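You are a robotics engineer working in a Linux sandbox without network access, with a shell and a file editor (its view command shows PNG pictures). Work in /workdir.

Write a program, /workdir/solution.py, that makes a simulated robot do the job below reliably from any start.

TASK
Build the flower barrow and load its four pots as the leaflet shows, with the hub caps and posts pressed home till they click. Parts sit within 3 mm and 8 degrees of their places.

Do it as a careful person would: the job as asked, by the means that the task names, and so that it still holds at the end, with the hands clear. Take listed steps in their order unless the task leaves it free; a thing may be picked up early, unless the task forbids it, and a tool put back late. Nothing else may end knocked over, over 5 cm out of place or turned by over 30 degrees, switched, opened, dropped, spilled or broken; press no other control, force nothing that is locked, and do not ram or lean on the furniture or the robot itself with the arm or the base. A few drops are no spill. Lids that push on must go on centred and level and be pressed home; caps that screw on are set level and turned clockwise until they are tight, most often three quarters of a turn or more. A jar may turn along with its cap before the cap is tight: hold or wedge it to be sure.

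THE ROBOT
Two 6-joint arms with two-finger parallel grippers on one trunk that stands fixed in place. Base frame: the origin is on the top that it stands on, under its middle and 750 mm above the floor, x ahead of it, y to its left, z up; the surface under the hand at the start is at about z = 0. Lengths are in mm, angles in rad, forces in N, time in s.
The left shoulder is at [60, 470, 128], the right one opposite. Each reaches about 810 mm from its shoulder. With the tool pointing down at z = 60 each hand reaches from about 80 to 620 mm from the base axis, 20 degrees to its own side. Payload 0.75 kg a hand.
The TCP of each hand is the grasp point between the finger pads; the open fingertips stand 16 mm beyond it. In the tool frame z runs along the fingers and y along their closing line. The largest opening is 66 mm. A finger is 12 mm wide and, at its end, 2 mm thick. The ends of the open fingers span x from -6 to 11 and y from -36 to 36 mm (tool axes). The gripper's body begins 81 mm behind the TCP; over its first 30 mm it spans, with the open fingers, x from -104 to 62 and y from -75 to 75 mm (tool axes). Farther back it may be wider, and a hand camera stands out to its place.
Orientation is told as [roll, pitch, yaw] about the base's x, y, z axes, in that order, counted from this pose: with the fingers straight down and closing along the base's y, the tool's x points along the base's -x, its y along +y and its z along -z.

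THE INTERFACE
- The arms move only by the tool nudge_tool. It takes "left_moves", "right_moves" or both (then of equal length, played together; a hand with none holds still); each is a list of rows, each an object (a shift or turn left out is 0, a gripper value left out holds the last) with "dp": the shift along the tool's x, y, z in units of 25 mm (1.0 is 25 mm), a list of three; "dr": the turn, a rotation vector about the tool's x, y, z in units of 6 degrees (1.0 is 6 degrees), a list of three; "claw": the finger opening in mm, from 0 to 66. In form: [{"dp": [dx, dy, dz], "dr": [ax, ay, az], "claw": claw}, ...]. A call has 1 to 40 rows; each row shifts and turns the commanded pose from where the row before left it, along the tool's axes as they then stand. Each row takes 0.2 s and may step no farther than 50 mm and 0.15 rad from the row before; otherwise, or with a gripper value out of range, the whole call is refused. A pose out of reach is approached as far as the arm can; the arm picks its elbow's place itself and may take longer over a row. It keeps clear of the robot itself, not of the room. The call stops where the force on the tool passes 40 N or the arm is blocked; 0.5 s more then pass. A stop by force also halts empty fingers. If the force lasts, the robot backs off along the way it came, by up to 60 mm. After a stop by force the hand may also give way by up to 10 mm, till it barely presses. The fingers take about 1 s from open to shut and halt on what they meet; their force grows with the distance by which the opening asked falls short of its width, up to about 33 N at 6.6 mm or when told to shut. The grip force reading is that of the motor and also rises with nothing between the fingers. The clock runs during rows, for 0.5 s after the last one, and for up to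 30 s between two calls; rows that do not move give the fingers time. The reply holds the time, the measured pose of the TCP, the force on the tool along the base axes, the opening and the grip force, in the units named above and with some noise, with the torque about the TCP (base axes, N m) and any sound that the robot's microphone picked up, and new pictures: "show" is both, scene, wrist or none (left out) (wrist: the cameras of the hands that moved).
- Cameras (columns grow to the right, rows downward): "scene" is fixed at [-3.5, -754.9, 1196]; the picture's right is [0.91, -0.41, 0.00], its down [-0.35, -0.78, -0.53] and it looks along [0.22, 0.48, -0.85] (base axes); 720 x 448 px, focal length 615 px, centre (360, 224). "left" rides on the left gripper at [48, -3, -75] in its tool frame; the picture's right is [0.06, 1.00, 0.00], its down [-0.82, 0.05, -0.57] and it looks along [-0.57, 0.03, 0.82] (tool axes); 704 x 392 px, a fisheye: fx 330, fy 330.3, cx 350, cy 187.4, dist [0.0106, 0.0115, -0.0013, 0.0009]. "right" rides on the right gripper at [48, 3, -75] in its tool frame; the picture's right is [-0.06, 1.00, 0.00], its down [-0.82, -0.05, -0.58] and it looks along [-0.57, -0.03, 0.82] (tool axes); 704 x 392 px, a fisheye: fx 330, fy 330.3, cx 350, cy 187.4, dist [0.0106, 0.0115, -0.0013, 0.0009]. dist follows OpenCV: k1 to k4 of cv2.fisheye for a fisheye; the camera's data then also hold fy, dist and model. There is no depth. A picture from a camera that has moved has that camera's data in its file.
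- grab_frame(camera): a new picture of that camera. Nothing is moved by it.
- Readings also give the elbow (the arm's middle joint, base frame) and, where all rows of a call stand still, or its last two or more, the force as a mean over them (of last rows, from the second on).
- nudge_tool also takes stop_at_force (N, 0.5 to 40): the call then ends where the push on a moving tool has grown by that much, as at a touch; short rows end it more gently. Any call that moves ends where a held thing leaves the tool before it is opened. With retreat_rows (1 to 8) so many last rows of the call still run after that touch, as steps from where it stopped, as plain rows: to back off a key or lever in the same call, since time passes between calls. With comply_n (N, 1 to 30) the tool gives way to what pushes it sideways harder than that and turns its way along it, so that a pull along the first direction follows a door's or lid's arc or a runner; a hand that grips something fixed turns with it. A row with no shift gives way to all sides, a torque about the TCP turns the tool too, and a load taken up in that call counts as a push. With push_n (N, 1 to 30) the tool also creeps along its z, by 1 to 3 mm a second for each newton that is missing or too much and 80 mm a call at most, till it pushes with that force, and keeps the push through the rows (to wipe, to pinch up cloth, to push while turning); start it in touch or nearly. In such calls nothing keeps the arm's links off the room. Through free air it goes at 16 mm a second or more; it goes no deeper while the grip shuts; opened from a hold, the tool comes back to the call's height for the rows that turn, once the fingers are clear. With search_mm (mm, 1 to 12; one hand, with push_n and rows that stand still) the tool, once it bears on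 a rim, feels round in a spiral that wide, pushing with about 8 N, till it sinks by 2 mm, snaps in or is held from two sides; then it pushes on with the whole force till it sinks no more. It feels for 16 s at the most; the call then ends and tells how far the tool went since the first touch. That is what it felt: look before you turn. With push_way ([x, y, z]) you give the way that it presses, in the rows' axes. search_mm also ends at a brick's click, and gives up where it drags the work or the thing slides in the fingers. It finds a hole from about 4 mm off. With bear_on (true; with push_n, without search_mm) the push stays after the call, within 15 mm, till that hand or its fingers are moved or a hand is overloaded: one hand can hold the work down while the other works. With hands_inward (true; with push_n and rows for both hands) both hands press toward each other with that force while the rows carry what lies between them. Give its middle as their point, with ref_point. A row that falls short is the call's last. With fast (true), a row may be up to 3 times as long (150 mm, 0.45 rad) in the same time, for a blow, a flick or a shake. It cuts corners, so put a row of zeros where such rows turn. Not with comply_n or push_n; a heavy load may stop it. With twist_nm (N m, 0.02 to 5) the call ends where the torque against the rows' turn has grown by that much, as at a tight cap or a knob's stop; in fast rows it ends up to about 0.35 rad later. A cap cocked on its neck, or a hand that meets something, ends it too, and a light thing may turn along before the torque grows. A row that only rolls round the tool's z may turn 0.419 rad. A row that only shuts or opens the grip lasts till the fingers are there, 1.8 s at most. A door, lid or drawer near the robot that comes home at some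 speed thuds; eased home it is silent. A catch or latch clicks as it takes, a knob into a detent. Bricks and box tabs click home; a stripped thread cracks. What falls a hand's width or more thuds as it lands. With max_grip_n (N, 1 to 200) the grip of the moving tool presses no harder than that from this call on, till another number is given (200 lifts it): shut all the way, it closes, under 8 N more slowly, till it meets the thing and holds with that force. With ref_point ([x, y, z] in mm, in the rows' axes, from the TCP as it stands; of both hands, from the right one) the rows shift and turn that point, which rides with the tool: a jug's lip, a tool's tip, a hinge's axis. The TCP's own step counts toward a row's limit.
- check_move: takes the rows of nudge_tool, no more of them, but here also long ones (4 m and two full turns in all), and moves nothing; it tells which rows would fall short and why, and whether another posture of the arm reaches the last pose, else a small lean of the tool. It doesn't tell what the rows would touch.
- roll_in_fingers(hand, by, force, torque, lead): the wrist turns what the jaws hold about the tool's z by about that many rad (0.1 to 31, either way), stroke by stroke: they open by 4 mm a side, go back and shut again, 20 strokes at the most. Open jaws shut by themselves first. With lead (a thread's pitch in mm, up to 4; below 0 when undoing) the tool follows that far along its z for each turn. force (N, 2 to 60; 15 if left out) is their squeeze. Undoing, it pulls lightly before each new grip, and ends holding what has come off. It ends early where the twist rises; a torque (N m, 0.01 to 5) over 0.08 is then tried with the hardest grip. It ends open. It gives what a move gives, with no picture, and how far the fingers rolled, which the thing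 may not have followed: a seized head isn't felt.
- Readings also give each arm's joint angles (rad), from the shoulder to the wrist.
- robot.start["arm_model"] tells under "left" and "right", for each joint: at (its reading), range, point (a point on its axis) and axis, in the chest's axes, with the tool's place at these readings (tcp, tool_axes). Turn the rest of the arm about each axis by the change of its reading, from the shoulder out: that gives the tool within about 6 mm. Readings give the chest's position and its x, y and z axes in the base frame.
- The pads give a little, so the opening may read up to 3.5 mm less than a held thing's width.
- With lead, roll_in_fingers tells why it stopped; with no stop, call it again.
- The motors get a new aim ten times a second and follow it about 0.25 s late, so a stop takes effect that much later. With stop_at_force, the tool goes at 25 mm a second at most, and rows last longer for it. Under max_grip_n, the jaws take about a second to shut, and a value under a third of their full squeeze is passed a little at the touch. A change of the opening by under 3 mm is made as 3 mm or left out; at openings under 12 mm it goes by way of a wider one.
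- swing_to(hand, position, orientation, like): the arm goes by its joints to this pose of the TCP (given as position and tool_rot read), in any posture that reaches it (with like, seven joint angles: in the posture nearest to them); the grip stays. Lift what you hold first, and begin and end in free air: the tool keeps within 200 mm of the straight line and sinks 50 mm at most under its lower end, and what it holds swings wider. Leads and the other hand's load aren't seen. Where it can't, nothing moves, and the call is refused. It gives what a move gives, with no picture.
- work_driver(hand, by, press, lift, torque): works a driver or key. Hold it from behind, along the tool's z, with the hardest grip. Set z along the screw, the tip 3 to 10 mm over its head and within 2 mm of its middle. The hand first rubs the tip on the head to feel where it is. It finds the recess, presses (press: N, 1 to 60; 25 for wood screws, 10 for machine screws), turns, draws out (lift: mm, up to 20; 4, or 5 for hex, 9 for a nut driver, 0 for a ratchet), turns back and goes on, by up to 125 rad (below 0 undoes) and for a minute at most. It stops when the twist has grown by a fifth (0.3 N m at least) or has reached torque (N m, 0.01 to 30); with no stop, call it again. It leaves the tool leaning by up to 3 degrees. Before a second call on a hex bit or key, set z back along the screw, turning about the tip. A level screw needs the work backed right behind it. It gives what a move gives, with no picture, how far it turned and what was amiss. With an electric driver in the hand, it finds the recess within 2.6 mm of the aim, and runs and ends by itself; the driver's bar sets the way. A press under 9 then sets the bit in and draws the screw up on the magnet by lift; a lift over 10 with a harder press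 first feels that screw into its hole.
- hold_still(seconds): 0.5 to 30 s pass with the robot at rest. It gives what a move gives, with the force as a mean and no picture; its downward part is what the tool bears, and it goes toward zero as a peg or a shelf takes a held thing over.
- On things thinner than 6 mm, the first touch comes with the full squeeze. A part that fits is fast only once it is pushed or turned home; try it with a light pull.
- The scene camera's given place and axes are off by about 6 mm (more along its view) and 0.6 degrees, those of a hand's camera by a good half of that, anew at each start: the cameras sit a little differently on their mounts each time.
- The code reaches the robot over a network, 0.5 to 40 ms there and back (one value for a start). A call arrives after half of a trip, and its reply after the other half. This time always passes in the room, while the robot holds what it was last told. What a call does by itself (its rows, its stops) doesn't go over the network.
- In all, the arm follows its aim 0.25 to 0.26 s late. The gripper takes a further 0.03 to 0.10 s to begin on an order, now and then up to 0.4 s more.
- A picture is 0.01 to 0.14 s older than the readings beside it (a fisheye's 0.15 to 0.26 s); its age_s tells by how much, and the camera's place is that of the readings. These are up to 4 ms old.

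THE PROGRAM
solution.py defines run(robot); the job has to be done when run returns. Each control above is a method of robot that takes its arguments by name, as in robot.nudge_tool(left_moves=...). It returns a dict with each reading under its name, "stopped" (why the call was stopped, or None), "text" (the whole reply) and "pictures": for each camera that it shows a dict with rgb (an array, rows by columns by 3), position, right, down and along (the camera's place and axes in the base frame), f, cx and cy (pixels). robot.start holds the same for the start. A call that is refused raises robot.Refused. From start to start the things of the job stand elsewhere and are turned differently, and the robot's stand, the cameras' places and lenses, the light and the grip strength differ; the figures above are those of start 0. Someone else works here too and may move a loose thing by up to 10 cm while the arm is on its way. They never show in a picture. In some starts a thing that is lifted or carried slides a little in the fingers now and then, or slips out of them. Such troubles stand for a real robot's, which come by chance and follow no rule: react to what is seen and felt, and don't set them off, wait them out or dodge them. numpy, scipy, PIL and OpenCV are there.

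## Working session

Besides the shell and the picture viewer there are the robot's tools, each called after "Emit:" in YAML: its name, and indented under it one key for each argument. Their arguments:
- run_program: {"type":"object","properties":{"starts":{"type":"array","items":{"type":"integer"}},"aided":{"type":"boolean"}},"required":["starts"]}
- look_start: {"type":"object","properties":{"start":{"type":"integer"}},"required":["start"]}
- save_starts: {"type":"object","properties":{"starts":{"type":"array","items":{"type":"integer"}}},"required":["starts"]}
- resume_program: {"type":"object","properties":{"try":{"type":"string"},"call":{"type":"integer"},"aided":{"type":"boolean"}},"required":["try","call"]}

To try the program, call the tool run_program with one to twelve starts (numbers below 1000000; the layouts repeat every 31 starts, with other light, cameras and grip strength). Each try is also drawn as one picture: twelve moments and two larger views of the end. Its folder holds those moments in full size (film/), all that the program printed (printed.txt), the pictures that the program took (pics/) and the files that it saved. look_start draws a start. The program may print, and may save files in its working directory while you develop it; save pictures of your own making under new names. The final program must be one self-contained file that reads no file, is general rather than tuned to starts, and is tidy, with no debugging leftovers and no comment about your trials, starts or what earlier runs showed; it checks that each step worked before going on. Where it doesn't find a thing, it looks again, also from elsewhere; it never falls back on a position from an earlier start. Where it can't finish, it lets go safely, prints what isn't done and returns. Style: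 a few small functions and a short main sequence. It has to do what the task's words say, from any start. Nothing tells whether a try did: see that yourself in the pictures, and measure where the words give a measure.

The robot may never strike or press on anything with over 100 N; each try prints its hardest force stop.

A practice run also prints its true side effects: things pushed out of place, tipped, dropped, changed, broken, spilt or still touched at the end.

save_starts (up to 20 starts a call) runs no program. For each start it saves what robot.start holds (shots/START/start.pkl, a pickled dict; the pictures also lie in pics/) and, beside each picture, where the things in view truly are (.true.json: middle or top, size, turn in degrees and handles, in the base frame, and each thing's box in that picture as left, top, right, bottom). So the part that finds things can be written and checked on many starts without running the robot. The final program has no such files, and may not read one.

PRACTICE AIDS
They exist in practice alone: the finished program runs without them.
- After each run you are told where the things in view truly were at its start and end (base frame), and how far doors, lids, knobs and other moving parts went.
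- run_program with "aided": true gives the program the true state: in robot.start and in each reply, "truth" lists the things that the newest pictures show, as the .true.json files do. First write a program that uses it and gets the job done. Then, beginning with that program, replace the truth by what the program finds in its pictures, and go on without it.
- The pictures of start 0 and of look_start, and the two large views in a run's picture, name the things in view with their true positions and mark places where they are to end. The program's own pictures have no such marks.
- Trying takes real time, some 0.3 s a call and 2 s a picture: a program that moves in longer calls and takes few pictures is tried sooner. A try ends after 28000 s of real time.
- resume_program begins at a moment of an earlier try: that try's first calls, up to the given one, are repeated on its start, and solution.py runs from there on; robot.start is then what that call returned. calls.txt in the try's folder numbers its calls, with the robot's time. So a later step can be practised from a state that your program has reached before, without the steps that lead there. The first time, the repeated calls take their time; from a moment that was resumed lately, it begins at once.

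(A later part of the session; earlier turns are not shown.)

```bash
cd /workdir; cat src/e_things.py src/f_seeing.py
```

```text
# ---------------------------------------------------------------- the things

ROUND = [spin("z", a) for a in range(0, 360, 15)]
EITHER_WAY = [np.eye(4), spin("z", 180)]


class Kind:
    """What parts of one sort have in common.

    bulk: rough boxes (x, y and z ranges) or upright cylinders (radius, z range) to keep clear of
    holds: the ways to hold it, as (tool pose in its axes, width there, drawback)
    spins: the turns that leave it looking the same
    pegs: the points that must meet their holes, and depth: how far these go in
    """

    def __init__(self, draw, step, bulk, holds=(), spins=EITHER_WAY, pegs=(), depth=0, spare=14, spare_holds=(), push=7):
        self.shape, self.holds, self.spins = Shape(step), holds, spins
        self.pegs, self.depth, self.spare = np.array(pegs, float), depth, spare
        self.push = push
        self.spare_holds = list(spare_holds)
        draw(self.shape)
        self.bulk, skin = [], Shape(11)
        for *across, zs in bulk:
            ranges = np.array([*across, zs] if len(across) == 2 else [(-across[0], across[0])] * 2 + [zs], float)
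            self.bulk.append((shift(*ranges.mean(1)), np.diff(ranges).ravel() / 2, len(across) == 1))
            if len(across) == 2:
                skin.box(*ranges)
            else:
                for z in np.linspace(*zs, 2 + (zs[1] - zs[0]) // 15):
                    skin.ring(z * Z, Z, across[0])
        self.balls = np.c_[skin.points, np.zeros(len(skin.points))]


def holds(pinch, width, tilts, best=0, base=np.eye(4)):
    return [(base @ grip(pinch, tilt), width, abs(tilt - best) / 5) for tilt in tilts]


LEANS = (0, 12, -12, 24, -24, 35)
BODY = Kind(body_shape, 3, [((-120, 120), (-40, 40), (0, 54)), ((-63, -47), (-69, 69), (22, 38)), ((120, 162), (-32, 32), (44, 53))],
            [(s @ hold, *rest) for s in (spin('z', 90), spin('z', -90)) for hold, *rest in holds((0, 0, 53.5), 20, LEANS[:5])], [np.eye(4)], spare=20)
BLOCK = Kind(block_shape, 4, [((-85, 85), (-100, 100), (0, 20))])
LEAFLET = Kind(leaflet_shape, 8, [((27 * i, 193), (-210, 210), (0, 53 * i + 53)) for i in range(5)])
UNKNOWN = Kind(lambda s: None, 9, [((-100, 700), (-650, 650), (0, 130)), ((440, 700), (-340, 340), (0, 200)), ((475, 700), (-340, 340), (0, 265))])
STAND = Kind(lambda s: None, 9, [(48, (0, 110)), ((-250, 15), (-28, 28), (0, 600))])
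FOOT = Kind(lambda s: None, 9, [(104, (0, 18)), (74, (0, 85)), (62, (0, 170)), ((-200, -60), (-52, 52), (0, 65))])
WHEEL = Kind(wheel_shape, 2.5, [(29, (-4, 4))], holds((0, 0, 20), 8, [0], base=spin("x", 90)),
             ROUND + [spin("x", 180) @ s for s in ROUND], [(0, 0, 0)], 17)
CAP = Kind(cap_shape, 1.5, [(9, (0, 16))], holds((0, 0, 9.5), 18, (54, 50, 46, -42, -38), 54), ROUND, [(0, 0, 0)], 9, 18,
           holds((0, 0, 8.5), 18, LEANS))
POT = Kind(pot_shape, 2.5, [(21.5, (0, 36)), (15, (36, 50))], holds((0, 0, 30), 42.5, LEANS), ROUND, [(0, 0, 0)], 6, push=2)
RAIL = Kind(rail_shape, 3, [((-85, 85), (-3, 3), (-8, 25))], 
            [(hold, width, drawback + abs(x) / 8) for x in (0, 50, -50) for hold, width, drawback in holds((x, 0, 18), 6, (0, -8, 8))], pegs=[(65, 0, -8), (-65, 0, -8)], depth=8)
POST = Kind(post_shape, 2.5, [(6, (-8, 116))], holds((0, 0, 66), 12, LEANS), ROUND, [(0, 0, -8)], 8, 18)
AWNING = Kind(awning_shape, 3, [((-122, 122), (-30, 30), (0, 23))], holds((0, 0, 9), 59, LEANS[:5]), pegs=[(108, 0, 12), (-108, 0, 12)], depth=11)
SIGN = Kind(sign_shape, 2, [((-35, 35), (-2, 2), (-9, 24))], holds((0, 0, 15), 4, LEANS), pegs=[(10, 0, -9), (-10, 0, -9)], depth=9)


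class Thing:
    """A thing with its pose relative to what carries it: another thing, a hand or (None) the table."""

    def __init__(self, name, kind, local, parent=None):
        self.name, self.kind, self.local, self.parent = name, kind, local, parent

    @property
    def pose(self):
        return self.local if self.parent is None else self.parent.pose @ self.local

    def put(self, pose, parent):
        self.local, self.parent = pose if parent is None else inverse(parent.pose) @ pose, parent

    @property
    def root(self):
        return self.parent.root if isinstance(self.parent, Thing) else self

    def rides_on(self, carrier):
        return self is carrier or self.parent is carrier or isinstance(self.parent, Thing) and self.parent.rides_on(carrier)


class Room:
    """What an arm has to keep clear of: the table, these things, and the balls that cover the other arm."""

    def __init__(self, things, others=np.zeros((0, 4))):
        bulk = [(thing.pose @ box, half, round_) for thing in things for box, half, round_ in thing.kind.bulk]
        self.frames = np.array([inverse(box)[:3] for box, _, _ in bulk]).reshape(-1, 3, 4)
        self.halves = np.array([half for _, half, _ in bulk]).reshape(-1, 3)
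        self.rounds, self.others = np.array([round_ for _, _, round_ in bulk], bool), others

    def gap(self, balls, fine=False, table=True):
        """The least clearance; if fine, that of small balls counts for more, as fingertips may go near."""
        middle = balls[:, :3].mean(0)
        reach = norm(balls[:, :3] - middle).max() + 70
        near = norm(np.maximum(abs(self.frames @ np.append(middle, 1)) - self.halves, 0)) < reach
        gaps = balls[:, 2] if table else np.full(len(balls), 99.0)
        if near.any():
            local = abs(self.frames[near, :, :3] @ balls[:, :3].T + self.frames[near, :, 3:])
            rounds = self.rounds[near]
            local[rounds, 0], local[rounds, 1] = np.hypot(local[rounds, 0], local[rounds, 1]), 0
            out = local - self.halves[near, :, None]
            gaps = np.minimum(gaps, (np.sqrt((np.maximum(out, 0) ** 2).sum(1)) + np.minimum(out.max(1), 0)).min(0))
        others = self.others[norm(self.others[:, :3] - middle) < reach + 55]
        if len(others):
            gaps = np.minimum(gaps, (cdist(balls[:, :3], others[:, :3]) - others[:, 3] - 6).min(1))
        gaps = gaps - balls[:, 3]
        return (gaps / np.clip(balls[:, 3] / 6, 0.25, 1)).min() if fine else gaps.min()


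class Cell:
    """The two arms and all that is known of the table."""

    def __init__(self, robot):
        self.left, self.right = self.arms = Arm(robot, "left"), Arm(robot, "right")
        self.things = [Thing("stand", STAND, np.eye(4))] + [Thing("foot", FOOT, shift(*arm.shoulder[:2])) for arm in self.arms]
        self.dice = np.random.default_rng(0)

    def __getitem__(self, name):
        return next((thing for thing in self.things if thing.name == name), None)

    def other(self, arm):
        return self.left if arm is self.right else self.right

    def riders(self, carrier):
        return [thing for thing in self.things if thing.rides_on(carrier)]

    def load(self, arm):
        return next((thing for thing in self.things if thing.parent is arm), None)

    def laden_hand(self, arm):
        back = inverse(arm.pose)
        return np.vstack([hand_balls(arm.width)] + [move_balls(back @ t.pose, t.kind.balls) for t in self.riders(arm)])

    def room(self, arm, without=(), alone=False):
        other = self.other(arm)
        things = [t for t in self.things if t not in without and not t.rides_on(arm)]
        return Room(things) if alone else Room(things, other.balls(other.joints, hand_balls(other.width)))

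    def cover(self, thing, viewer, hands=True):
        """Everything that may hide a thing from a hand's camera."""
        cover = Shape()
        for other in self.things:
            if other is not thing:
                cover.include(other.kind.shape, other.pose)
        for arm in self.arms * hands:
            cover.include(fingers_shape(arm.width), arm.pose)
            if arm is not viewer:
                for *centre, radius in HAND_BALLS:
                    cover.solid(centre @ arm.pose[:3, :3].T + arm.pose[:3, 3] + radius * np.vstack([np.eye(3), -np.eye(3)]) * 1.3)
        return cover

    def route(self, arm, goal):
        """Joint angles that lead to the goal, clear of everything."""
        room, hand, start = self.room(arm), self.laden_hand(arm), arm.joints
        ends = [(arm.forward(q), room.gap(arm.balls(q, hand))) for q in (start, goal)]

        def clear(joints):
            pose = arm.forward(joints)
            needed = min([14] + [gap - 1.5 + 0.15 * apart(pose, end) for end, gap in ends])
            return room.gap(arm.balls(joints, hand)) > needed

        def passable(a, b):
            return all(map(clear, self.dice.permutation(between(arm, [a, b]))))

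        if passable(start, goal):
            return between(arm, [start, goal])
        trees = [[start]], [[goal]]
        for attempt in range(400):
            mine, theirs = trees[attempt % 2], trees[1 - attempt % 2]
            if attempt < 10:
                way, corner = mine[0], raised(arm, mine[0][0], 110 + 50 * (attempt // 2))
            else:
                way = mine[self.dice.integers(len(mine))]
                corner = withdrawn(arm, way[-1], self.dice)
            if corner is not None and passable(way[-1], corner):
                mine.append(way + [corner])
                for other in sorted(theirs, key=lambda other: len(other) + norm(other[-1] - corner))[:5]:
                    if passable(corner, other[-1]):
                        return between(arm, (mine[-1] + other[::-1])[::1 - 2 * (attempt % 2)])
        raise Trouble(f"the {arm.name} arm finds no clear way")

    def travel(self, arm, goal):
        joints = arm.backward(goal)
        if comfort(joints) < -0.05:
            raise Trouble(f"the {arm.name} arm can't reach its goal")
        arm.follow(self.route(arm, joints))

    def park(self, arm):
        rest = shift(250, -420 * arm.side, 290) @ DOWN
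        if apart(arm.pose, rest) > 40:
            self.travel(arm, rest)


def raised(arm, joints, height):
    """The joints with the tool lifted to this height, drawn in as far as the reach demands."""
    pose = arm.forward(joints)
    inward = unit((arm.shoulder - pose[:3, 3]) * [1, 1, 0])
    for draw in range(0, 160, 10):
        lifted = arm.backward(shift(*draw * inward + max(0, height - pose[2, 3]) * Z) @ pose)
        if height > pose[2, 3] and comfort(lifted) >= min(0, comfort(joints)) and abs(lifted - joints).max() < 1.6:
            return lifted
    return None


def withdrawn(arm, joints, dice):
    """The joints after a random step, most often up, back along the tool or toward the shoulder."""
    pose = arm.forward(joints)
    ways = np.array([Z, -pose[:3, 2], unit((arm.shoulder - pose[:3, 3]) * [1, 1, 0]), unit(dice.normal(size=3))])
    moved = arm.backward(shift(*dice.random(4) ** 2 * 130 @ ways) @ pose)
    if moved is None or abs(moved - joints).max() > 1.6:
        return None
    return np.clip(moved + dice.normal(0, [0.1, 0, 0, 0.3, 0.3, 0.8]) * (dice.random() < 0.4), LOWEST, HIGHEST)


def between(arm, corners):
    """Short steps from corner to corner, with a pause at each."""
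    path = []
    for a, b in zip(corners, corners[1:]):
        count = int(max(apart(arm.forward(a), arm.forward(b)) / 32, abs(b - a).max() / 0.125)) + 1
        path += [a + (b - a) * (i + 1) / count for i in range(count)] + [b]
    return path[:-1]


# ---------------------------------------------------------------- looking

LOOSE = (6, 6, 1.5, 0.6, 0.6, 4)
NUDGED = (2, 2, 0.7, 0.3, 0.3, 1)
TABLE = np.array([(x, y, 10.0) for x in range(-30, 620, 30) for y in range(-560, 460, 30)
                  if hypot(x - 60, abs(y) - 470) > 105 and hypot(x, y) > 55 and hypot(x - 60, abs(y) - 470) < 640])
STEADY = (0.6, 0.6, 0.6, 0.25, 0.25, 0.25)


def calibrate_mount(arm):
    """Finds where the camera truly sits, from the open fingers in its picture."""
    view = arm.look()
    fit = Fit(view, fingers_shape(arm.width), arm.pose, (6, 6, 6, 0.2, 0.2, 0.2), Shape(), (30, 22, 16, 12, 8, 5, 3, 2, 2))
    arm.mount = inverse(fit.pose) @ view.pose


def vantage(target, distance, course, tilt, side=0.0):
    """The tool's pose from which the camera has a target in the free part of its picture."""
    return shift(*target) @ spin("z", course) @ spin("y", -tilt) @ spin("x", side) @ DOWN @ shift(0.34 * distance - 48, 0, 75 - 0.94 * distance)


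def best_fit(view, shape, guess, spread, cover, starts=(), axes=np.eye(4)):
    """Fits a shape near the guess and, unless that is clearly right, from these other starts as well."""
    def merit(fit):
        return fit.quality ** 2 * fit.count

    best = max((Fit(view, shape, guess, spread, cover, reaches, None, axes) for reaches in ((3, 2), (8, 5, 3, 2))), key=merit)
    if best.quality < 0.7 and len(starts):
        rough = max((Fit(view, shape, start, spread, cover, (12, 8, 5, 3), None, axes) for start in starts), key=merit)
        wide = Fit(view, shape, rough.pose, spread, cover, (3, 2), None, axes)
        if merit(wide) > 1.3 * merit(best):
            return wide
    return best


def search(cell, arm, view, thing, spread, doubt=0):
    """The best fit of a thing that may be this far from where it is expected."""
    pace = 0.05 * apart(view.pose, thing.pose)
    steps = np.arange(-(doubt // pace), doubt // pace + 1) * pace
    starts = [shift(x, y) @ thing.pose for x, y in product(steps, steps)] * (doubt > 0)
    return best_fit(view, thing.kind.shape, thing.pose, spread, cell.cover(thing, arm), starts)


def sight(cell, arm, view, thing, spread, doubt=0, alone=False):
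    """Corrects where a thing stands, along with what carries it unless alone; tells whether it was seen."""
    fit = search(cell, arm, view, thing, spread, doubt)
    if fit.quality < 0.5 or fit.count < 15:
        return False
    moved = thing if alone else thing.root
    moved.put(fit.pose @ inverse(thing.pose) @ moved.pose, moved.parent)
    return True


def sight_load(cell, arm, view, part, spread=(1.5, 0.4, 1.5, 1.5, 4, 1)):
    """Corrects how a part lies in the fingers; tells whether it was seen."""
    pinch = inverse(part.local) @ shift(*PINCH)
    starts = [part.pose @ pinch @ shift(x, 0, z) @ spin("y", a) @ inverse(pinch) for x, z, a in product((-4, 0, 4), (0, 4), (-12, 0, 12))]
    fit = best_fit(view, part.kind.shape, part.pose, spread, cell.cover(part, arm), starts, pinch)
    if fit.quality < 0.5 or fit.count < 12:
        return False
    part.put(fit.pose, arm)
    return True


def in_sight(view, cover, points):
    """How well a view shows each of these points on the table, from 0 to 1."""
    eye = view.pose[:3, 3]
    depth, rays = norm(points - eye), unit(points - eye)
    shown = view.shows(view.project(points), 22) & (cover.cast(eye, rays, 5)[0] > depth)
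    return shown * np.clip((-rays[:, 2] - 0.55) / 0.15, 0, 1) * np.clip((660 - depth) / 100, 0, 1)


def scan(cell, odds, count):
    """Takes pictures of the table, those spots first that have the best odds."""
    for _ in range(count):
        best = (0.0,)
        for arm in cell.arms:
            room, hand, lens, fingers = cell.room(arm), cell.laden_hand(arm), copy(arm.view), fingers_shape(arm.width)
            standing = cell.cover(None, arm, hands=False)
            for target in cell.dice.choice(TABLE, 250, p=odds / odds.sum()):
                tool = vantage(target, *cell.dice.uniform((320, -180, -35), (450, 180, 20)))
                joints = arm.backward(tool)
                if comfort(joints) > 0.1 and room.gap(arm.balls(joints, hand)) > 35:
                    lens.pose, cover = tool @ arm.mount, copy(standing)
                    cover.include(fingers, tool)
                    gain = odds @ in_sight(lens, cover, TABLE) / (1 + norm(joints - arm.joints) / 20)
                    best = max(best, (gain, arm, tool), key=lambda way: way[0])
        if best[0] == 0:
            return
        _, arm, tool = best
        cell.travel(arm, tool)
        view = arm.look()
        odds = odds * (1 - 0.9 * in_sight(view, cell.cover(None, arm), TABLE))
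        yield arm, view


def find(cell, things):
    """Looks for things, first of all around where they were."""
    odds = sum(np.exp(-norm(TABLE - thing.pose[:3, 3]) / 50) for thing in things)
    for arm, view in scan(cell, odds, 10):
        things = [thing for thing in things if not detect(cell, arm, view, thing)]
        if not things:
            return
    raise Trouble(f"the {things[0].name} can't be found")


def detect(cell, arm, view, thing):
    return False


def solve_offsets(cell, sightings):
    """The joint offsets, and the body's place, that best explain how the body was seen."""
    body = cell["body"]

    def misfit(x):
        back = inverse(shift(x[12], x[13]) @ body.pose @ turn("z", x[14] / 100))
        errors = [untwist(back @ arm.forward(raw + x[:12].reshape(2, 6)[cell.arms.index(arm)] / 100) @ arm.mount @ seen)
                  * [1.4, 1.4, 1.4, 130, 200, 250] for arm, raw, seen in sightings]
        return np.concatenate(errors + [x[:12] / np.tile([2.5, 1.2, 1.2, 4, 3, 4], 2)])

    x = least_squares(misfit, np.concatenate([arm.offsets * 100 for arm in cell.arms] + [np.zeros(3)]), loss="soft_l1").x
    cell.left.offsets, cell.right.offsets = x[:12].reshape(2, 6) / 100
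    body.local = shift(x[12], x[13]) @ body.pose @ turn("z", x[14] / 100)


def calibrate_joints(cell):
    """Each hand looks at the body from several sides; the readings are corrected till the views agree."""
    body, sightings = cell["body"], []
    for arm in cell.arms:
        room, hand = cell.room(arm), hand_balls(OPEN)
        poses = [vantage(apply(body.pose, (0, 0, 50)), *cell.dice.uniform((230, -180, -35, -18), (300, 180, 35, 18))) for _ in range(300)]
        choice = [q for q in map(arm.backward, poses) if comfort(q) > 0.15 and room.gap(arm.balls(q, hand)) > 45]
        visited = [arm.joints]
        for _ in range(12):
            seen = sum(s[0] is arm for s in sightings)
            if seen == 6:
                break
            visited.append(max(choice, key=lambda q: norm((q - visited) * [1, 1, 1, 1.5, 1, 0.5]).min()))
            cell.travel(arm, arm.forward(visited[-1]))
            view = arm.look()
            fit = search(cell, arm, view, body, (30, 30, 12, 3, 3, 5), 30 if seen < 2 else 15)
            if fit.quality > 0.6 and fit.count > 120:
                sightings.append((arm, arm.raw, inverse(view.pose) @ fit.pose))
                solve_offsets(cell, sightings)
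        cell.park(arm)
```

```bash
cd /workdir; cat src/g_skills.py src/h_plans.py src/i_main.py
```

```text
# ---------------------------------------------------------------- handling

def backed_off(tool, share=1.0):
    return shift(z=22 * share) @ tool @ shift(z=-28 * share)


def eyeing(tool):
    """The pose from which the camera sees what the fingers are to take."""
    return shift(z=20) @ tool @ shift(16, 0, -45)


def ease(cell, arm, room, poses, opening):
    """How well the hand can take these poses, by clearance and by joint range; below 0 it can't."""
    joints = [arm.backward(pose) for pose in poses]
    room_to_move = min(map(comfort, joints))
    if room_to_move < 0 or abs(np.diff(joints, axis=0)).max(initial=0) > 0.7:
        return -1.0
    hand, gap = hand_balls(opening), 14.0
    for q in joints:
        balls = arm.balls(q, hand)
        gap = min(gap, room.gap(balls, fine=True, table=False))
        if gap < 0 or (balls[:, 2] < balls[:, 3] - 1).any():
            return -1.0
    return gap + 30 * min(room_to_move, 0.45) + 4 * -poses[0][2, 2]


def opening_for(kind, width):
    return min(OPEN, width + kind.spare)


def best_take(cell, arm, part, hold, width, room=None, lying=None):
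    """(ease, spin) of the best way to pick a part up with this hold."""
    room = room or cell.room(arm, cell.riders(part), alone=True)
    tools = [((part.pose if lying is None else lying) @ s @ hold, s) for s in part.kind.spins]
    return max([(ease(cell, arm, room, [tool, backed_off(tool, 0.5), eyeing(tool)], opening_for(part.kind, width)), s)
                for tool, s in tools if tool[2, 2] < -0.4] + [(-1.0, None)], key=lambda way: way[0])


def put_poses(kind, place, hold):
    """The tool's poses with the part in its place, before it, and after letting go."""
    tool = place @ hold
    return [tool, shift(*place[:3, 2] * (kind.depth + 8) + 40 * Z) @ tool, backed_off(tool)]


def best_put(cell, arm, kind, place, hold, width, room, enough=99):
    """(ease, spin) of the best way to put a part in its place with this hold."""
    best = (-1.0, None)
    for s in kind.spins:
        if (place @ s @ hold)[2, 2] < -0.4 and best[0] < enough:
            score = ease(cell, arm, room, put_poses(kind, place @ s, hold), min(OPEN, width + 7))
            best = max(best, (score, s), key=lambda way: way[0])
    return best


def pick_up(cell, arm, part, hold, width):
    """Takes a part with the tool at this pose in the part's axes, and lifts it."""
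    if arm.claw != OPEN:
        arm.set_claw(OPEN)
    part.root.local = level(part.root.pose)
    cell.travel(arm, eyeing(part.pose @ hold))
    view = arm.look()
    if part.parent:
        sight(cell, arm, view, part.parent, LOOSE)
    if not sight(cell, arm, view, part, (4, 4, 1, 1, 1, 2), 10, alone=True):
        raise Trouble(f"the {part.name} isn't where it was")
    if opening_for(part.kind, width) < OPEN:
        arm.set_claw(opening_for(part.kind, width))
    arm.settle(backed_off(part.pose @ hold, 0.45), 2, 2, lax=Z)
    arm.settle(part.pose @ hold, 1.6, 3)
    arm.set_claw(0)
    if not max(0.5, width - 5) < arm.width < width + 4:
        raise Trouble(f"the fingers didn't close on the {part.name}")
    part.put(part.pose, arm)
    part.local = shift(y=-apply(part.local, apply(hold, PINCH))[1]) @ part.local
    arm.slide(shift(z=14) @ arm.pose, 4, free=False, rest=0)
    arm.slide(shift(z=25) @ arm.pose)


class Fitting:
    """A held part on its way into its seat on a base."""

    def __init__(self, cell, arm, part, base, seat):
        self.cell, self.arm, self.part, self.base, self.seat = cell, arm, part, base, seat
        self.kind, self.misses = part.kind, []

    @property
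    def inward(self):
        return -(self.base.pose @ self.seat)[:3, 2]

    @property
    def pegs(self):
        return apply(self.part.local, self.kind.pegs)

    def tool(self, out, aside=(0, 0), skew=0.0):
        """The tool's pose with the part so far out of its seat."""
        return self.base.pose @ self.seat @ shift(*aside, out) @ spin("z", skew) @ inverse(self.part.local)

    def offsets(self):
        """Where the pegs are, in the seat's axes, from where they belong."""
        return apply(inverse(self.base.pose @ self.seat) @ self.part.pose, self.kind.pegs) - self.kind.pegs

    def look(self, spread, doubt=0):
        view = self.arm.look()
        sight_load(self.cell, self.arm, view, self.part)
        return sight(self.cell, self.arm, view, self.base, spread, doubt)

    def likeliest(self):
        """Where the hole most likely is, given where the pegs have missed it."""
        grid = np.array(list(product(np.arange(-3, 3.1, 0.3), repeat=2)))
        odds = np.exp(-norm(grid) ** 2 / 3)
        for miss in self.misses:
            odds *= 1 - 0.7 * np.exp(-norm(grid - miss) ** 2 / 1.5)
        return grid[odds.argmax()]

    def peck(self, force):
        """Sets the pegs on their holes, presses and wiggles; tells whether they went in."""
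        arm, depth, aside = self.arm, self.kind.depth, self.likeliest()
        arm.settle(self.tool(depth + 4, aside), 1.5, 2, self.pegs, self.inward)
        self.look(NUDGED)
        arm.settle(self.tool(depth + 2.5, aside), 0.9, 4, self.pegs, self.inward)
        touch, push = self.tool(depth - 2, aside), force * self.inward
        arm.press([(self.tool(depth + 0.5, aside), 0 * push)] + [(touch, k * push) for k in (0, 0.3, 0.6, 1)], self.pegs.mean(0))
        tried = self.offsets()[:, :2].mean(0)
        if self.offsets()[:, 2].max() > depth - 4:
            skew = 1.2 * (len(self.kind.pegs) > 1)
            angles = np.arange(1, 13) * pi / 4
            arm.press([(self.tool(depth - 2, aside + 1.5 * np.array([cos(a), sin(a)]), skew * sin(a * 1.5)), push) for a in angles]
                      + [(touch, push)], self.pegs.mean(0))
        self.look(NUDGED)
        if self.offsets()[:, 2].max() < depth - 3.5:
            return True
        self.misses.append(tried)
        arm.slide(self.tool(depth + 5, aside), 4, free=False)
        return False

    def push_home(self, forces):
        """Pushes the part in, ever harder, till it clicks; tells whether it did."""
        self.arm.sounds = ""
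        for force in forces:
            offsets = self.offsets()
            aside, out = offsets[:, :2].mean(0).clip(-1, 1), offsets[:, 2].mean()
            self.arm.press([(self.tool(max(0, out - k), aside), force * self.inward) for k in np.arange(2, max(out, 0) + 5, 3)], self.pegs.mean(0))
            if "click" in self.arm.sounds:
                break
        self.arm.press([(self.arm.pose, self.inward)], self.pegs.mean(0))
        return "click" in self.arm.sounds


def insert(cell, arm, part, base, seat):
    """Brings a held part into its seat."""
    fitting, kind = Fitting(cell, arm, part, base, seat), part.kind
    base.root.local = level(base.root.pose)
    for _ in range(4):
        cell.travel(arm, shift(z=35) @ fitting.tool(kind.depth + 8, (0, 75 * (kind is AWNING) * np.sign((arm.shoulder - base.pose[:3, 3]) @ (base.pose @ seat)[:3, 1]))))
        if not fitting.look(LOOSE, 15):
            raise Trouble(f"the {base.name} isn't where it was")
        if kind is AWNING:
            arm.slide(fitting.tool(kind.depth + 25))
        if any(fitting.peck(kind.push) for _ in range(3)):
            fitting.push_home((10, 15, 20, 25, 30) if kind in (CAP, POST) else [kind.push / 2])
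            fitting.look(NUDGED)
            return
    raise Trouble(f"the {part.name} didn't go in")


def let_go(cell, arm, part, parent):
    part.put(part.pose, parent)
    arm.set_claw(min(OPEN, arm.width + 7))
    arm.slide(backed_off(arm.pose, 0.5), 6, free=False, rest=0)
    arm.slide(backed_off(arm.pose, 0.8))


# ---------------------------------------------------------------- making room

class Job:
    """A part, its seat on the base, and where the other hand may hold the barrow down meanwhile."""

    def __init__(self, name, seat, base="body", steady_at=()):
        self.name, self.seat, self.base, self.steady_at = name, seat, base, steady_at


def on_axle(side, out):
    return shift(-55, side * out, 30) @ spin("x", -90 * side)


AWNING_SEAT = shift(z=147)
OVER_AXLE = ((-50, 0), (-50, 22), (-50, -22), (0, 0))
HANDLE_END = ((108, 0), (104, 26), (104, -26))
NEAR_AXLE = ((0, 0), (50, 0), (108, 0))
JOBS = [Job("wheel 1", on_axle(1, 56.3), steady_at=NEAR_AXLE), Job("wheel 2", on_axle(-1, 56.3), steady_at=NEAR_AXLE),
        Job("cap 1", on_axle(1, 60.8), steady_at=OVER_AXLE), Job("cap 2", on_axle(-1, 60.8), steady_at=OVER_AXLE),
        Job("white pot", shift(-75, 0, 48)), Job("blue pot", shift(-25, 0, 48)),
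        Job("yellow pot", shift(25, 0, 48)), Job("purple pot", shift(75, 0, 48)),
        Job("rail 1", shift(0, -32, 54)), Job("rail 2", shift(0, 32, 54)),
        Job("post 1", shift(-108, 0, 54), steady_at=HANDLE_END), Job("post 2", shift(108, 0, 54)),
        Job("awning", AWNING_SEAT), Job("sign", shift(z=23), base="awning")]
BARROW = Kind(lambda s: None, 9, [((-122, 122), (-40, 40), (0, 170)), ((-84, -26), (-78, 78), (0, 59)), ((120, 162), (-32, 32), (0, 53))])


def hand_at(arm, tools, opening):
    """The balls that an arm fills at these tool poses."""
    return np.vstack([arm.balls(arm.backward(tool), hand_balls(opening)) for tool in tools])


def best_steadying(cell, arm, spots, body_pose, things, busy):
    """(ease, tool pose) of the best way to press on the deck at one of these spots, clear of the busy hand."""
    room, best = Room(things, busy), (-1.0, None)
    for (x, y), tilt, s in product(spots, (0, 15, -15, 30, -30), ROUND[::3]):
        tool = body_pose @ shift(x, y, 58.5 + abs(tilt) / 20) @ s @ grip((0, 0, 0), tilt)
        score = ease(cell, arm, room, [tool, backed_off(tool)], 0)
        best = max(best, (score * (1 - abs(x - spots[0][0]) / 300), tool), key=lambda way: way[0])
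        if best[0] > 24:
            break
    return best


def rate_spot(cell, spot, jobs, takers, things):
    """How well the jobs can be done with the body at this spot, and the balls that the hands then fill."""
    room, scores, filled = Room(things + [Thing("body", BODY, spot)]), [], []
    for job in jobs:
        kind = cell[job.name].kind
        place = spot @ (AWNING_SEAT @ job.seat if job.base == "awning" else job.seat)
        best = (-1.0,)
        for arm, hold, width, drawback in takers[job.name]:
            score, s = best_put(cell, arm, kind, place, hold, width, room, enough=27)
            best = max(best, (score * (1 - drawback / 80), arm, s, hold, width), key=lambda way: way[0])
            if best[0] > 25 * (1 - drawback / 80):
                break
        if best[0] < 4:
            return -99, None
        score, arm, s, hold, width = best
        filled.append(hand_at(arm, put_poses(kind, place @ s, hold), width))
        if job.steady_at:
            score = min(score, best_steadying(cell, cell.other(arm), job.steady_at, spot, things, filled[-1])[0])
        scores.append(score)
    return (min(scores) + np.mean(scores) / 2 if min(scores) >= 4 else -99), np.vstack(filled)


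def takers_of(cell, job):
    """The arms and holds with which a job's part can be picked up in its turn, if need be after moving it."""
    part, gone = cell[job.name], [cell[j.name] for j in JOBS[:JOBS.index(job) + 1]]
    if part.parent in cell.arms:
        return [(part.parent, inverse(part.local), part.parent.width, 0)]
    room = Room([t for t in cell.things if t not in gone and t.kind is not BODY])
    ways = [(arm, hold, width, drawback + 30 * (best_take(cell, arm, part, hold, width, room)[0] < 3))
            for hold, width, drawback in part.kind.holds for arm in cell.arms]
    return sorted((way for way in ways if way[3] < 30 or part.parent is None), key=lambda way: way[3])


def in_the_way(things, spot):
    barrow = Room([Thing("barrow", BARROW, spot)])
    return [t for t in things if barrow.gap(move_balls(t.pose, t.kind.balls), table=False) < (45 if t.kind is AWNING else 20)]


def make_room(cell, jobs):
    """Stands the body where these jobs can be done, after clearing that spot."""
    body = cell["body"]
    things = [t for t in cell.things if t.root is not body and t.parent not in cell.arms]
    takers = {job.name: takers_of(cell, job) for job in jobs}
    spots = [shift(x, y) @ spin("z", a) for x, y, a in product(range(170, 320, 20), range(-110, 71, 20), range(0, 360, 15))]
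    spots.sort(key=lambda spot: norm((spot[:2, 3] - [230, 0]) * [1, 1.3]) + 90 * abs(spot[1, 0]))
    rated = []
    for spot in [level(body.pose)] + spots:
        blocking = in_the_way([t for t in things if t.parent is None and apart(t.pose, spot) < 450], spot)
        if all(t.kind in (CAP, POT, AWNING) for t in blocking):
            score, filled = rate_spot(cell, spot, jobs, takers, [t for t in things if t not in blocking])
            if score > 0:
                rated.append((score - 4 * len(blocking) + 6 * (apart(spot, body.pose) < 0.01), spot, blocking, filled))
        if len(rated) >= 30:
            break
    if not rated:
        raise Trouble("there is no room to work on the barrow")
    _, spot, blocking, filled = max(rated, key=lambda entry: entry[0])
    for thing in sorted(blocking, key=lambda t: t.kind is AWNING):
        set_aside(cell, thing, spot, filled)
    if apart(spot, body.pose) > 3 or abs(heading(inverse(spot) @ body.pose)) > 0.02:
        carry(cell, body, [spot])


def set_aside(cell, thing, barrow_at, filled, suits=lambda spot: True):
    """Moves a loose thing to a free spot."""
    room = Room([t for t in cell.things if t is not thing and t.kind is not BODY] + [Thing("barrow", BARROW, barrow_at), cell["body"]], filled)
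    turns = range(0, 180, 30) if thing.kind is AWNING else [0]
    spots = [shift(x, y) @ spin("z", a) for x, y, a in product(range(120, 500, 25), range(-440, 200, 25), turns)]
    spots = [(min(60, room.gap(move_balls(spot, thing.kind.balls), table=False)) - apart(spot, shift(280, -260)) / 12, spot) for spot in spots]
    spots.sort(key=lambda entry: -entry[0])
    carry(cell, thing, (spot for _, spot in spots if room.gap(move_balls(spot, thing.kind.balls), table=False) > 25 and suits(spot)))


def carry(cell, thing, spots):
    """Picks a thing up and stands it on the first of these spots that can be reached."""
    takes = [(*best_take(cell, arm, thing, hold, width), arm, hold, width, drawback)
             for arm in cell.arms if not cell.load(arm) for hold, width, drawback in thing.kind.holds + thing.kind.spare_holds]
    for spot in spots:
        ways = []
        for take, s, arm, hold, width, drawback in takes:
            if take >= 0:
                put, t = best_put(cell, arm, thing.kind, spot, hold, width, cell.room(arm, cell.riders(thing), alone=True))
                if put >= 0:
                    ways.append((min(take, put) - drawback, arm, s @ hold, width, t @ inverse(s)))
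        if ways:
            _, arm, hold, width, spun = max(ways, key=lambda way: way[0])
            cell.park(cell.other(arm))
            pick_up(cell, arm, thing, hold, width)
            return set_down(cell, arm, thing, spot @ spun)
    raise Trouble(f"the {thing.name} can't be moved")


def set_down(cell, arm, thing, spot):
    def tool(height):
        return shift(z=height) @ spot @ inverse(thing.local)

    cell.travel(arm, tool(22))
    arm.settle(tool(6), 2.5, 2)
    arm.slide(tool(-1.5), 3, free=False)
    let_go(cell, arm, thing, None)
    thing.local = level(thing.pose)


# ---------------------------------------------------------------- building

def plan_job(cell, job, lying=None):
    """The arm, its hold, the width there, the part's seat, and the other hand's pose on the deck."""
    part, base = cell[job.name], cell[job.base]
    ways, ignored = [], [part] + [t for t in cell.riders(base) if t.kind is POT and part.kind is RAIL]
    held = part.parent in cell.arms
    for arm, (hold, width, drawback) in [(part.parent, (inverse(part.local), part.parent.width, 0))] if held else product(cell.arms, part.kind.holds):
        take, s = (30, np.eye(4)) if held else best_take(cell, arm, part, hold, width, lying=lying)
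        if take >= 0:
            put, t = best_put(cell, arm, part.kind, base.pose @ job.seat, hold, width, cell.room(arm, ignored, alone=True))
            if put >= 0:
                ways.append((min(take, put) + put / 4 - drawback, arm, s, hold, width, t))
    for _, arm, s, hold, width, t in sorted(ways, key=lambda way: -way[0]):
        steadying = None
        if job.steady_at:
            busy = hand_at(arm, put_poses(part.kind, base.pose @ job.seat @ t, hold), width + 7)
            score, steadying = best_steadying(cell, cell.other(arm), job.steady_at, base.pose, [x for x in cell.things if x not in (base, part)], busy)
            if score < 0:
                continue
            steadying = inverse(base.pose) @ steadying
        return arm, s @ hold, width, job.seat @ t @ inverse(s), steadying
    return None


def steady(cell, arm, hold, force):
    """Presses on the deck with shut fingertips."""
    body = cell["body"]
    other = cell.other(arm)
    busy = Room([], other.balls(other.joints, cell.laden_hand(other)))
    if busy.gap(hand_at(arm, [body.pose @ hold, backed_off(body.pose @ hold, 1.5)], OPEN), table=False) < 40:
        cell.park(other)
    if arm.claw != OPEN:
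        arm.set_claw(OPEN)
    cell.travel(arm, backed_off(body.pose @ hold, 1.5))
    if not sight(cell, arm, arm.look(), body, LOOSE, 15):
        raise Trouble("the body isn't where it was")
    arm.set_claw(0)
    arm.settle(shift(z=8) @ body.pose @ hold, 2.5, 2)
    arm.press([(shift(z=z) @ body.pose @ hold, -k * force * Z) for z, k in ((4, 0), (1, 0), (0, 0.2), (0, 0.6), (0, 1))])


def do_job(cell, job):
    part, base = cell[job.name], cell[job.base]
    plan = plan_job(cell, job)
    if plan is None and part.parent is None:
        set_aside(cell, part, cell["body"].pose, np.zeros((0, 4)), lambda spot: plan_job(cell, job, spot) is not None)
        plan = plan_job(cell, job)
    if plan is None:
        raise Trouble(f"there is no way to fit the {job.name}")
    arm, hold, width, seat, steadying = plan
    helper = cell.other(arm)
    cell.park(helper)
    if part.parent is not arm:
        pick_up(cell, arm, part, hold, width)
    if steadying is not None:
        steady(cell, helper, steadying, 24 if part.kind is CAP else 16)
    insert(cell, arm, part, base, seat)
    let_go(cell, arm, part, base)
    part.local = seat
    sight(cell, arm, arm.look(), part, (2, 2, 2, 2, 2, 2), alone=True)
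    if steadying is not None:
        cell.park(arm)
        helper.press([(helper.pose, 0 * Z)])
        helper.slide(backed_off(helper.pose), free=False)


def recover(cell, job):
    """After a trouble: draws the hands back, and finds the body and whatever else may have moved."""
    doubtful = [cell["body"]]
    for arm in cell.arms:
        load = cell.load(arm)
        if load and arm.width < 1.5:
            load.put(level(load.pose), None)
            doubtful.append(load)
        arm.slide(shift(z=40) @ arm.pose, free=False)
        if not cell.load(arm):
            arm.set_claw(OPEN)
    for arm in cell.arms:
        cell.park(arm)
    if cell[job.name].parent not in cell.arms:
        doubtful.append(cell[job.name].root)
    find(cell, list(set(doubtful)))


def build(cell, jobs=JOBS):
    for i, job in enumerate(jobs):
        for attempt in range(4):
            try:
                if attempt or not i:
                    make_room(cell, jobs[i:])
                do_job(cell, job)
                break
            except Trouble as trouble:
                if attempt == 3:
                    raise
                recover(cell, job)
    for arm in cell.arms:
        cell.park(arm)
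```

```bash
cd /workdir; cat dev/wrap.py dev/world.py dev/dry.py lv.sh sheet.py
```

```text
"""dev harness: tracing, overlays, truth comparison, state dumps"""
import os; os.environ['OMP_NUM_THREADS']='1'; os.environ['OPENBLAS_NUM_THREADS']='1'
import sys,time,pickle,traceback,json,numpy as np,cv2
import barrow as B, world
from base import watchdog
np.set_printoptions(precision=1,suppress=True,linewidth=200)
class S: calls=0; t=0; depth=0; truth=[]; n=0; cell=None; f=None; t0=time.time(); view=None; pics=0
def log(*a):
    if S.f is None: S.f=open('log.txt','a'); os.makedirs('o',exist_ok=True)
    print('%4d %6.1f '%(S.calls,S.t)+'  '*S.depth+' '.join(str(x) for x in a),file=S.f,flush=True)
class Proxy:
    def __init__(s,r): s.r=r; s.start=r.start; s.Refused=r.Refused
    def __getattr__(s,n):
        if n.startswith('__') or n=='r': raise AttributeError(n)
        f=getattr(s.r,n)
        def call(**k):
            if S.calls>S.limit: raise KeyboardInterrupt('call limit')
            o=f(**k); S.calls+=1; S.t=o.get('t',S.t)
            if o.get('pictures'): S.truth=o.get('truth') or []
            extra=[l for l in o['text'].split('\n') if not l.startswith(('left_','right_','t:','chest','left joints','right joints'))]
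            if o.get('stopped') or any(w in o['text'].lower() for w in ('click','sound','thud','short','heard')): log('!!',o.get('stopped'),'|'.join(extra)[:400])
            return o
        return call
    def __getstate__(s): return {}
CENTRE={id(B.BODY):((21,0,27),'barrow body'),id(B.BLOCK):((0,0,10),'drilled block'),id(B.WHEEL):((0,0,0),'pink wheel'),id(B.CAP):((0,0,8),'hub cap'),id(B.POT):((0,0,25),'flower pot'),
 id(B.RAIL):((0,0,8.2),'picket rail'),id(B.POST):((0,0,54),'awning post'),id(B.AWNING):((0,0,11.5),'striped awning'),id(B.SIGN):((0,0,7.5),'shop sign')}
def true_of(t):
    if id(t.kind) not in CENTRE: return None
    c,n=CENTRE[id(t.kind)]; p=B.apply(t.pose,c); c=[x for x in S.truth if n in x['name']]
    if not c: return None
    x=min(c,key=lambda x:B.norm(np.array(x['centre'])-p)); return p,x
def cmp(t):
    r=true_of(t)
    if r is None: return ''
    p,x=r; m=180 if t.kind is not B.BODY else 360
    return ' [est-true %s yaw %.1f tilt %.1f/%s]'%(p-x['centre'],(np.degrees(B.heading(t.pose))-x['yaw']+m/2)%m-m/2,np.degrees(np.arccos(np.clip(t.pose[2,2],-1,1))),x.get('tilt'))
def six(P): v=B.untwist(P); return np.r_[v[:3],np.degrees(v[3:])]
def nm(a):
    if isinstance(a,(B.Thing,B.Arm,B.Job)): return a.name
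    if isinstance(a,np.ndarray) and a.shape==(4,4): return str(a[:3,3])
    if isinstance(a,(int,float,str)): return str(a)[:12]
    return ''
def trace(name,after=None):
    if not hasattr(B,name): return
    f=getattr(B,name)
    def g(*a,**k):
        log(name,*[x for x in map(nm,a) if x]); S.depth+=1
        try:
            r=f(*a,**k)
            if after: after(r,*a)
            return r
        except B.Trouble as e: log('TROUBLE',e); raise
        finally: S.depth-=1
    setattr(B,name,g)
def draw(view,shape,pose,cover,col):
    if not hasattr(view,'img'): return
    try: e=B.Edges(view,shape,pose,cover)
    except Exception: return
    for p in e.pixels(pose): cv2.circle(view.img,(int((p[0]*2+.5)*8),int((p[1]*2+.5)*8)),8,col,-1,cv2.LINE_AA,3)
    cv2.imwrite('o/%03d.jpg'%view.n,view.img,[cv2.IMWRITE_JPEG_QUALITY,88])
def dumpcell():
    c=S.cell
    return dict(things=[(t.name,t.local,getattr(t.parent,'name',None)) for t in c.things],arms=[{k:v for k,v in a.__dict__.items() if k not in('robot','view')} for a in c.arms],extra={k:v for k,v in c.__dict__.items() if k not in('things','arms','left','right','robot')})
def kind_of(n): return getattr(B,[w for w in n.split() if hasattr(B,w.upper()) and isinstance(getattr(B,w.upper()),B.Kind)][0].upper())
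def loadcell(c,d):
    c.things=[B.Thing(n,kind_of(n),L) for n,L,p in d['things']]
    for t,(n,L,p) in zip(c.things,d['things']): t.parent=c.left if p=='left' else c.right if p=='right' else c[p] if p else None
    for a,x in zip(c.arms,d['arms']): a.__dict__.update(x)
    c.__dict__.update(d.get('extra',{}))
def install(limit=2500):
    S.limit=limit
    _V=B.View.__init__
    def V(s,picture,pose): _V(s,picture,pose); s.picture=picture
    B.View.__init__=V
    _look=B.Arm.look
    def look(s,*a,**k):
        v=_look(s,*a,**k); S.n+=1; v.n=S.n; S.view=v
        v.img=cv2.resize(v.picture['rgb'][...,::-1],None,fx=2,fy=2,interpolation=cv2.INTER_CUBIC)
        log('LOOK #%d'%v.n,s.name); cv2.imwrite('o/%03d.jpg'%v.n,v.img,[cv2.IMWRITE_JPEG_QUALITY,88])
        pic=dict(v.picture); pic['rgb']=cv2.imencode('.png',pic['rgb'])[1]
        pickle.dump(dict(pic=pic,pose=v.pose,arm=s.name,cell=dumpcell(),truth=S.truth,call=S.calls),open('o/%03d.pkl'%v.n,'wb')); return v
    B.Arm.look=look
    _follow=B.Arm.follow
    def follow(s,path,*a,**k):
        try: return _follow(s,path,*a,**k)
        finally:
            g=getattr(s,'goal',None); G=g[0] if g else s.forward(path[-1]); log('move',s.name[0],len(path),'to',B.apply(G,B.PINCH),'err',B.apply(s.pose,B.PINCH)-B.apply(G,B.PINCH),'rot',six(B.inverse(G)@s.pose)[3:],'F',s.force,'w',s.width,'push %s'%g[1] if g else '')
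    B.Arm.follow=follow
    _claw=B.Arm.set_claw
    def claw(s,w,**k): _claw(s,w,**k); log('claw',s.name[0],w,'->',s.width,'F',s.force)
    B.Arm.set_claw=claw
    def sighted(f):
        def g(cell,arm,view,thing,*a,**k):
            before=thing.pose; r=f(cell,arm,view,thing,*a,**k)
            P=S.fit.pose
            log(f.__name__,thing.name,'q %.2f n %d'%(S.fit.quality,S.fit.count),'moved',six(B.inverse(before)@P),cmp(B.Thing('',thing.kind,P)))
            draw(view,thing.kind.shape,P,cell.cover(thing,arm),(0,255,255) if thing.parent is arm else (0,0,255)); return r
        return g
    for n in ('search','sight_load'):
        if hasattr(B,n): setattr(B,n,sighted(getattr(B,n)))
    _bf=B.best_fit
    def bf(*a,**k): S.fit=_bf(*a,**k); return S.fit
    B.best_fit=bf
    _press=B.Arm.press
    def press(s,steps,*a):
        s.goal=steps[-1]
        try: _press(s,steps,*a)
        finally: s.goal=None
        if S.fitting and S.fitting.arm is s and S.fitting.part.parent is s: log('   offsets',*S.fitting.offsets())
    B.Arm.press=press; S.fitting=None
    for n in ('peck','push_home','look'):
        def mk(n,f):
            def g(s,*a):
                S.fitting=s
                if n!='look': log(n,*a,s.likeliest()); S.depth+=1
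                try: r=f(s,*a); log('   ->',n,r,'offsets',*s.offsets()); return r
                finally: S.depth-=n!='look'
            return g
        setattr(B.Fitting,n,mk(n,getattr(B.Fitting,n)))
    for n in TRACED: trace(n)
    trace('calibrate_mount',lambda r,arm:log('mount',six(B.inverse(B.Arm(arm.robot,arm.name).mount)@arm.mount)))
    trace('solve_offsets',lambda r,cell,*a:log(cell.left.offsets*1000,cell.right.offsets*1000,cmp(cell['body'])))
    _job=B.do_job
    def job(cell,j,*a):
        pickle.dump(dict(cell=dumpcell(),call=S.calls),open('state_%s.pkl'%j.name.replace(' ',''),'wb'))
        log('=== JOB',j.name,'real %.0fs cpu %.0fs'%(time.time()-S.t0,time.process_time())); r=_job(cell,j,*a); S.done.append(j.name); return r
    B.do_job=job; S.done=[]
    _cell=B.Cell.__init__
    def cell(s,r): _cell(s,r); S.cell=s
    B.Cell.__init__=cell
TRACED='calibrate_joints pick_up insert let_go make_room set_aside carry set_down steady survey recover find'.split()
def guarded(robot,f,sec=3000,limit=2500):
    watchdog(sec); install(limit)
    try: f(Proxy(robot)); res='END'
    except BaseException as e: res='EXC '+repr(e)[:200]; log(traceback.format_exc())
    print(res,'| jobs',len(S.done),S.done[-1:],'calls',S.calls,'looks',S.n,'t %.0f real %.0f cpu %.0f'%(S.t,time.time()-S.t0,time.process_time()))

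def truth_detect(cell,arm,view,t):
    r=true_of(t)
    if r is None: return False
    c=CENTRE[id(t.kind)][0]; x=r[1]
    if x.get('tilt',0)>20: raise KeyboardInterrupt('tipped '+t.name)
    t.put(B.shift(*x['centre'][:2])@B.spin('z',x['yaw'])@B.shift(-c[0]),None); log('truth',t.name,x['centre']); return True
import json,pickle,numpy as np
import barrow as B
LEAF={7:(551,22,-90),12:(560,95,-92),17:(571,-14,-90),27:(492,41,-87),14:(555,-52,-91),25:(589,47,-93)}
def truth_of(s):
    out={}
    for s2 in (s%31,s%31+31):
      for c in ['scene','left','right']:
        try: ts=json.load(open(f'/workdir/shots/{s2}/pics/000_{c}.true.json'))['things']
        except FileNotFoundError: continue
        for t in ts: out[(t['name'],tuple(t['centre']))]=t
    return list(out.values())
def layout_of(robot):
    b=[t for t in robot.start['truth'] if t['name']=='barrow body'][0]
    for s in range(31):
        if any(t['name']==b['name'] and np.allclose(t['centre'],b['centre'],atol=1.5) and abs(t['yaw']-b['yaw'])<2 for t in truth_of(s)): return s
def P(t,dx=0): return B.shift(*t['centre'][:2])@B.spin('z',t['yaw'])@B.shift(dx)
def populate(cell,s):
    ts=truth_of(s); f=lambda n:[t for t in ts if t['name']==n]; add=lambda *a:cell.things.append(B.Thing(*a))
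    add('body',B.BODY,P(f('barrow body')[0],-21))
    if f('drilled block'): M=P(f('drilled block')[0])
    else: M=P(f('shop sign')[0])@B.shift(-52,-25)
    add('block',B.BLOCK,M); blk=cell['block']
    for n,k,L in (('wheel 1',B.WHEEL,B.shift(46,78,37)@B.spin('x',90)),('wheel 2',B.WHEEL,B.shift(-40,78,37)@B.spin('x',90)),('rail 1',B.RAIL,B.shift(0,-75,20)),('rail 2',B.RAIL,B.shift(0,-30,20)),
        ('post 1',B.POST,B.shift(0,25,20)),('post 2',B.POST,B.shift(-55,25,20)),('sign',B.SIGN,B.shift(52,25,20))): add(n,k,L,blk)
    add('awning',B.AWNING,P(f('striped awning')[0]))
    for i,t in enumerate(f('hub cap')): add(f'cap {i+1}',B.CAP,P(t))
    for c in ('white','blue','yellow','purple'): add(c+' pot',B.POT,P(f(c+' flower pot')[0]))
    if s in LEAF: x,y,a=LEAF[s]
    else:
        xs=[B.apply(t.pose,t.kind.balls[:,:3]) for t in cell.things[3:]]; xs=np.vstack(xs); x,y,a=max(492,xs[abs(xs[:,1])<215][:,0].max()+110),0,-90
    add('leaflet',B.LEAFLET,B.shift(x,y)@B.spin('z',a+90)@B.shift(-96))
import os; os.environ['OMP_NUM_THREADS']='1'; os.environ['OPENBLAS_NUM_THREADS']='1'
import sys,time,pickle,numpy as np,traceback
import barrow as B, world
class R: pass
def follow(s,path,**k):
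    s.raw=path[-1].copy(); s.calls+=1; s.rows+=len(path)
def set_claw(s,w,**k): s.claw=w; s.width=w or s.expect
B.Arm.follow=follow; B.Arm.set_claw=set_claw; B.Arm.look=lambda s:None; B.Arm.calls=0; B.Arm.rows=0; B.Arm.expect=0
for n in ('sight','sight_load'): setattr(B,n,lambda *a,**k:True)
B.Arm.strained=lambda s,pose,*a:s.backward(pose)
B.Fitting.offsets=lambda s:np.zeros((1,3))
_p=B.pick_up
def pick(cell,arm,part,hold,width):
    arm.expect=width; out.append(arm.name[0].upper()+':'+part.name.replace(' ','')); _p(cell,arm,part,hold,width); arm.expect=0
B.pick_up=pick
_s=B.set_down
def sd(cell,arm,t,spot): out.append('->(%d,%d,%d)'%(*spot[:2,3],np.degrees(B.heading(spot)))); _s(cell,arm,t,spot)
B.set_down=sd
for s in ([int(a) for a in sys.argv[1:]] or range(31)):
    r=R(); r.start=pickle.load(open(f'/workdir/shots/{s}/start.pkl','rb')); cell=B.Cell(r); world.populate(cell,s); out=[]; t=time.time()
    try:
        for a in cell.arms: cell.park(a)
        B.build(cell); res='OK'
    except B.Trouble as e: res='FAIL '+str(e)+' @'+'>'.join(f.name for f in traceback.extract_tb(e.__traceback__)[2:])
    print(s,'%.0fs'%(time.time()-t),res,' '.join(o for i,o in enumerate(out) if o[0]=='-' or (i+1<len(out) and out[i+1][0]=='-') or o[0]=='L' and o[2:5] not in('whe','rai','pos','sig') or i==len(out)-1),flush=True)
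#!/bin/sh
# lv.sh RUN START PATTERN NLINES
grep -A${4:-60} -m1 -e "$3" /workdir/runs/$1_start$2/log.txt | cut -c1-5,12- | sed -e 's/  */ /g' -e 's/\[ /[/g' -e 's/ \]/]/g' -e 's/-0\. /0 /g' -e 's/-0\.\]/0]/g' -e 's/est-true //' -e 's/rot \[[^]]*\] //' | cut -c1-${5:-150}
import sys,cv2,numpy as np,glob
d=glob.glob('/workdir/runs/'+sys.argv[1]+'*')[0] if '_' not in sys.argv[1] else '/workdir/runs/'+sys.argv[1].replace('_','_start')
args=[a for a in sys.argv[2:] if ':' not in a]; crop=[a for a in sys.argv[2:] if ':' in a]
ims=[cv2.imread(d+'/o/%03d.jpg'%int(a)) for a in args]
if crop: x0,y0,x1,y1=map(int,crop[0].split(':')); ims=[i[2*y0:2*y1,2*x0:2*x1] for i in ims]
for i,a in zip(ims,args): cv2.putText(i,a,(8,i.shape[0]-10),0,1.0,(255,255,255),2)
c=1 if len(ims)==1 else 2 if len(ims)<=4 or not crop else 3
while len(ims)%c: ims.append(ims[0]*0)
o=np.vstack([np.hstack(ims[i:i+c]) for i in range(0,len(ims),c)]); s=min(1,1500/o.shape[1])
cv2.imwrite('/workdir/v/a.png',cv2.resize(o,None,fx=s,fy=s,interpolation=cv2.INTER_AREA))
```

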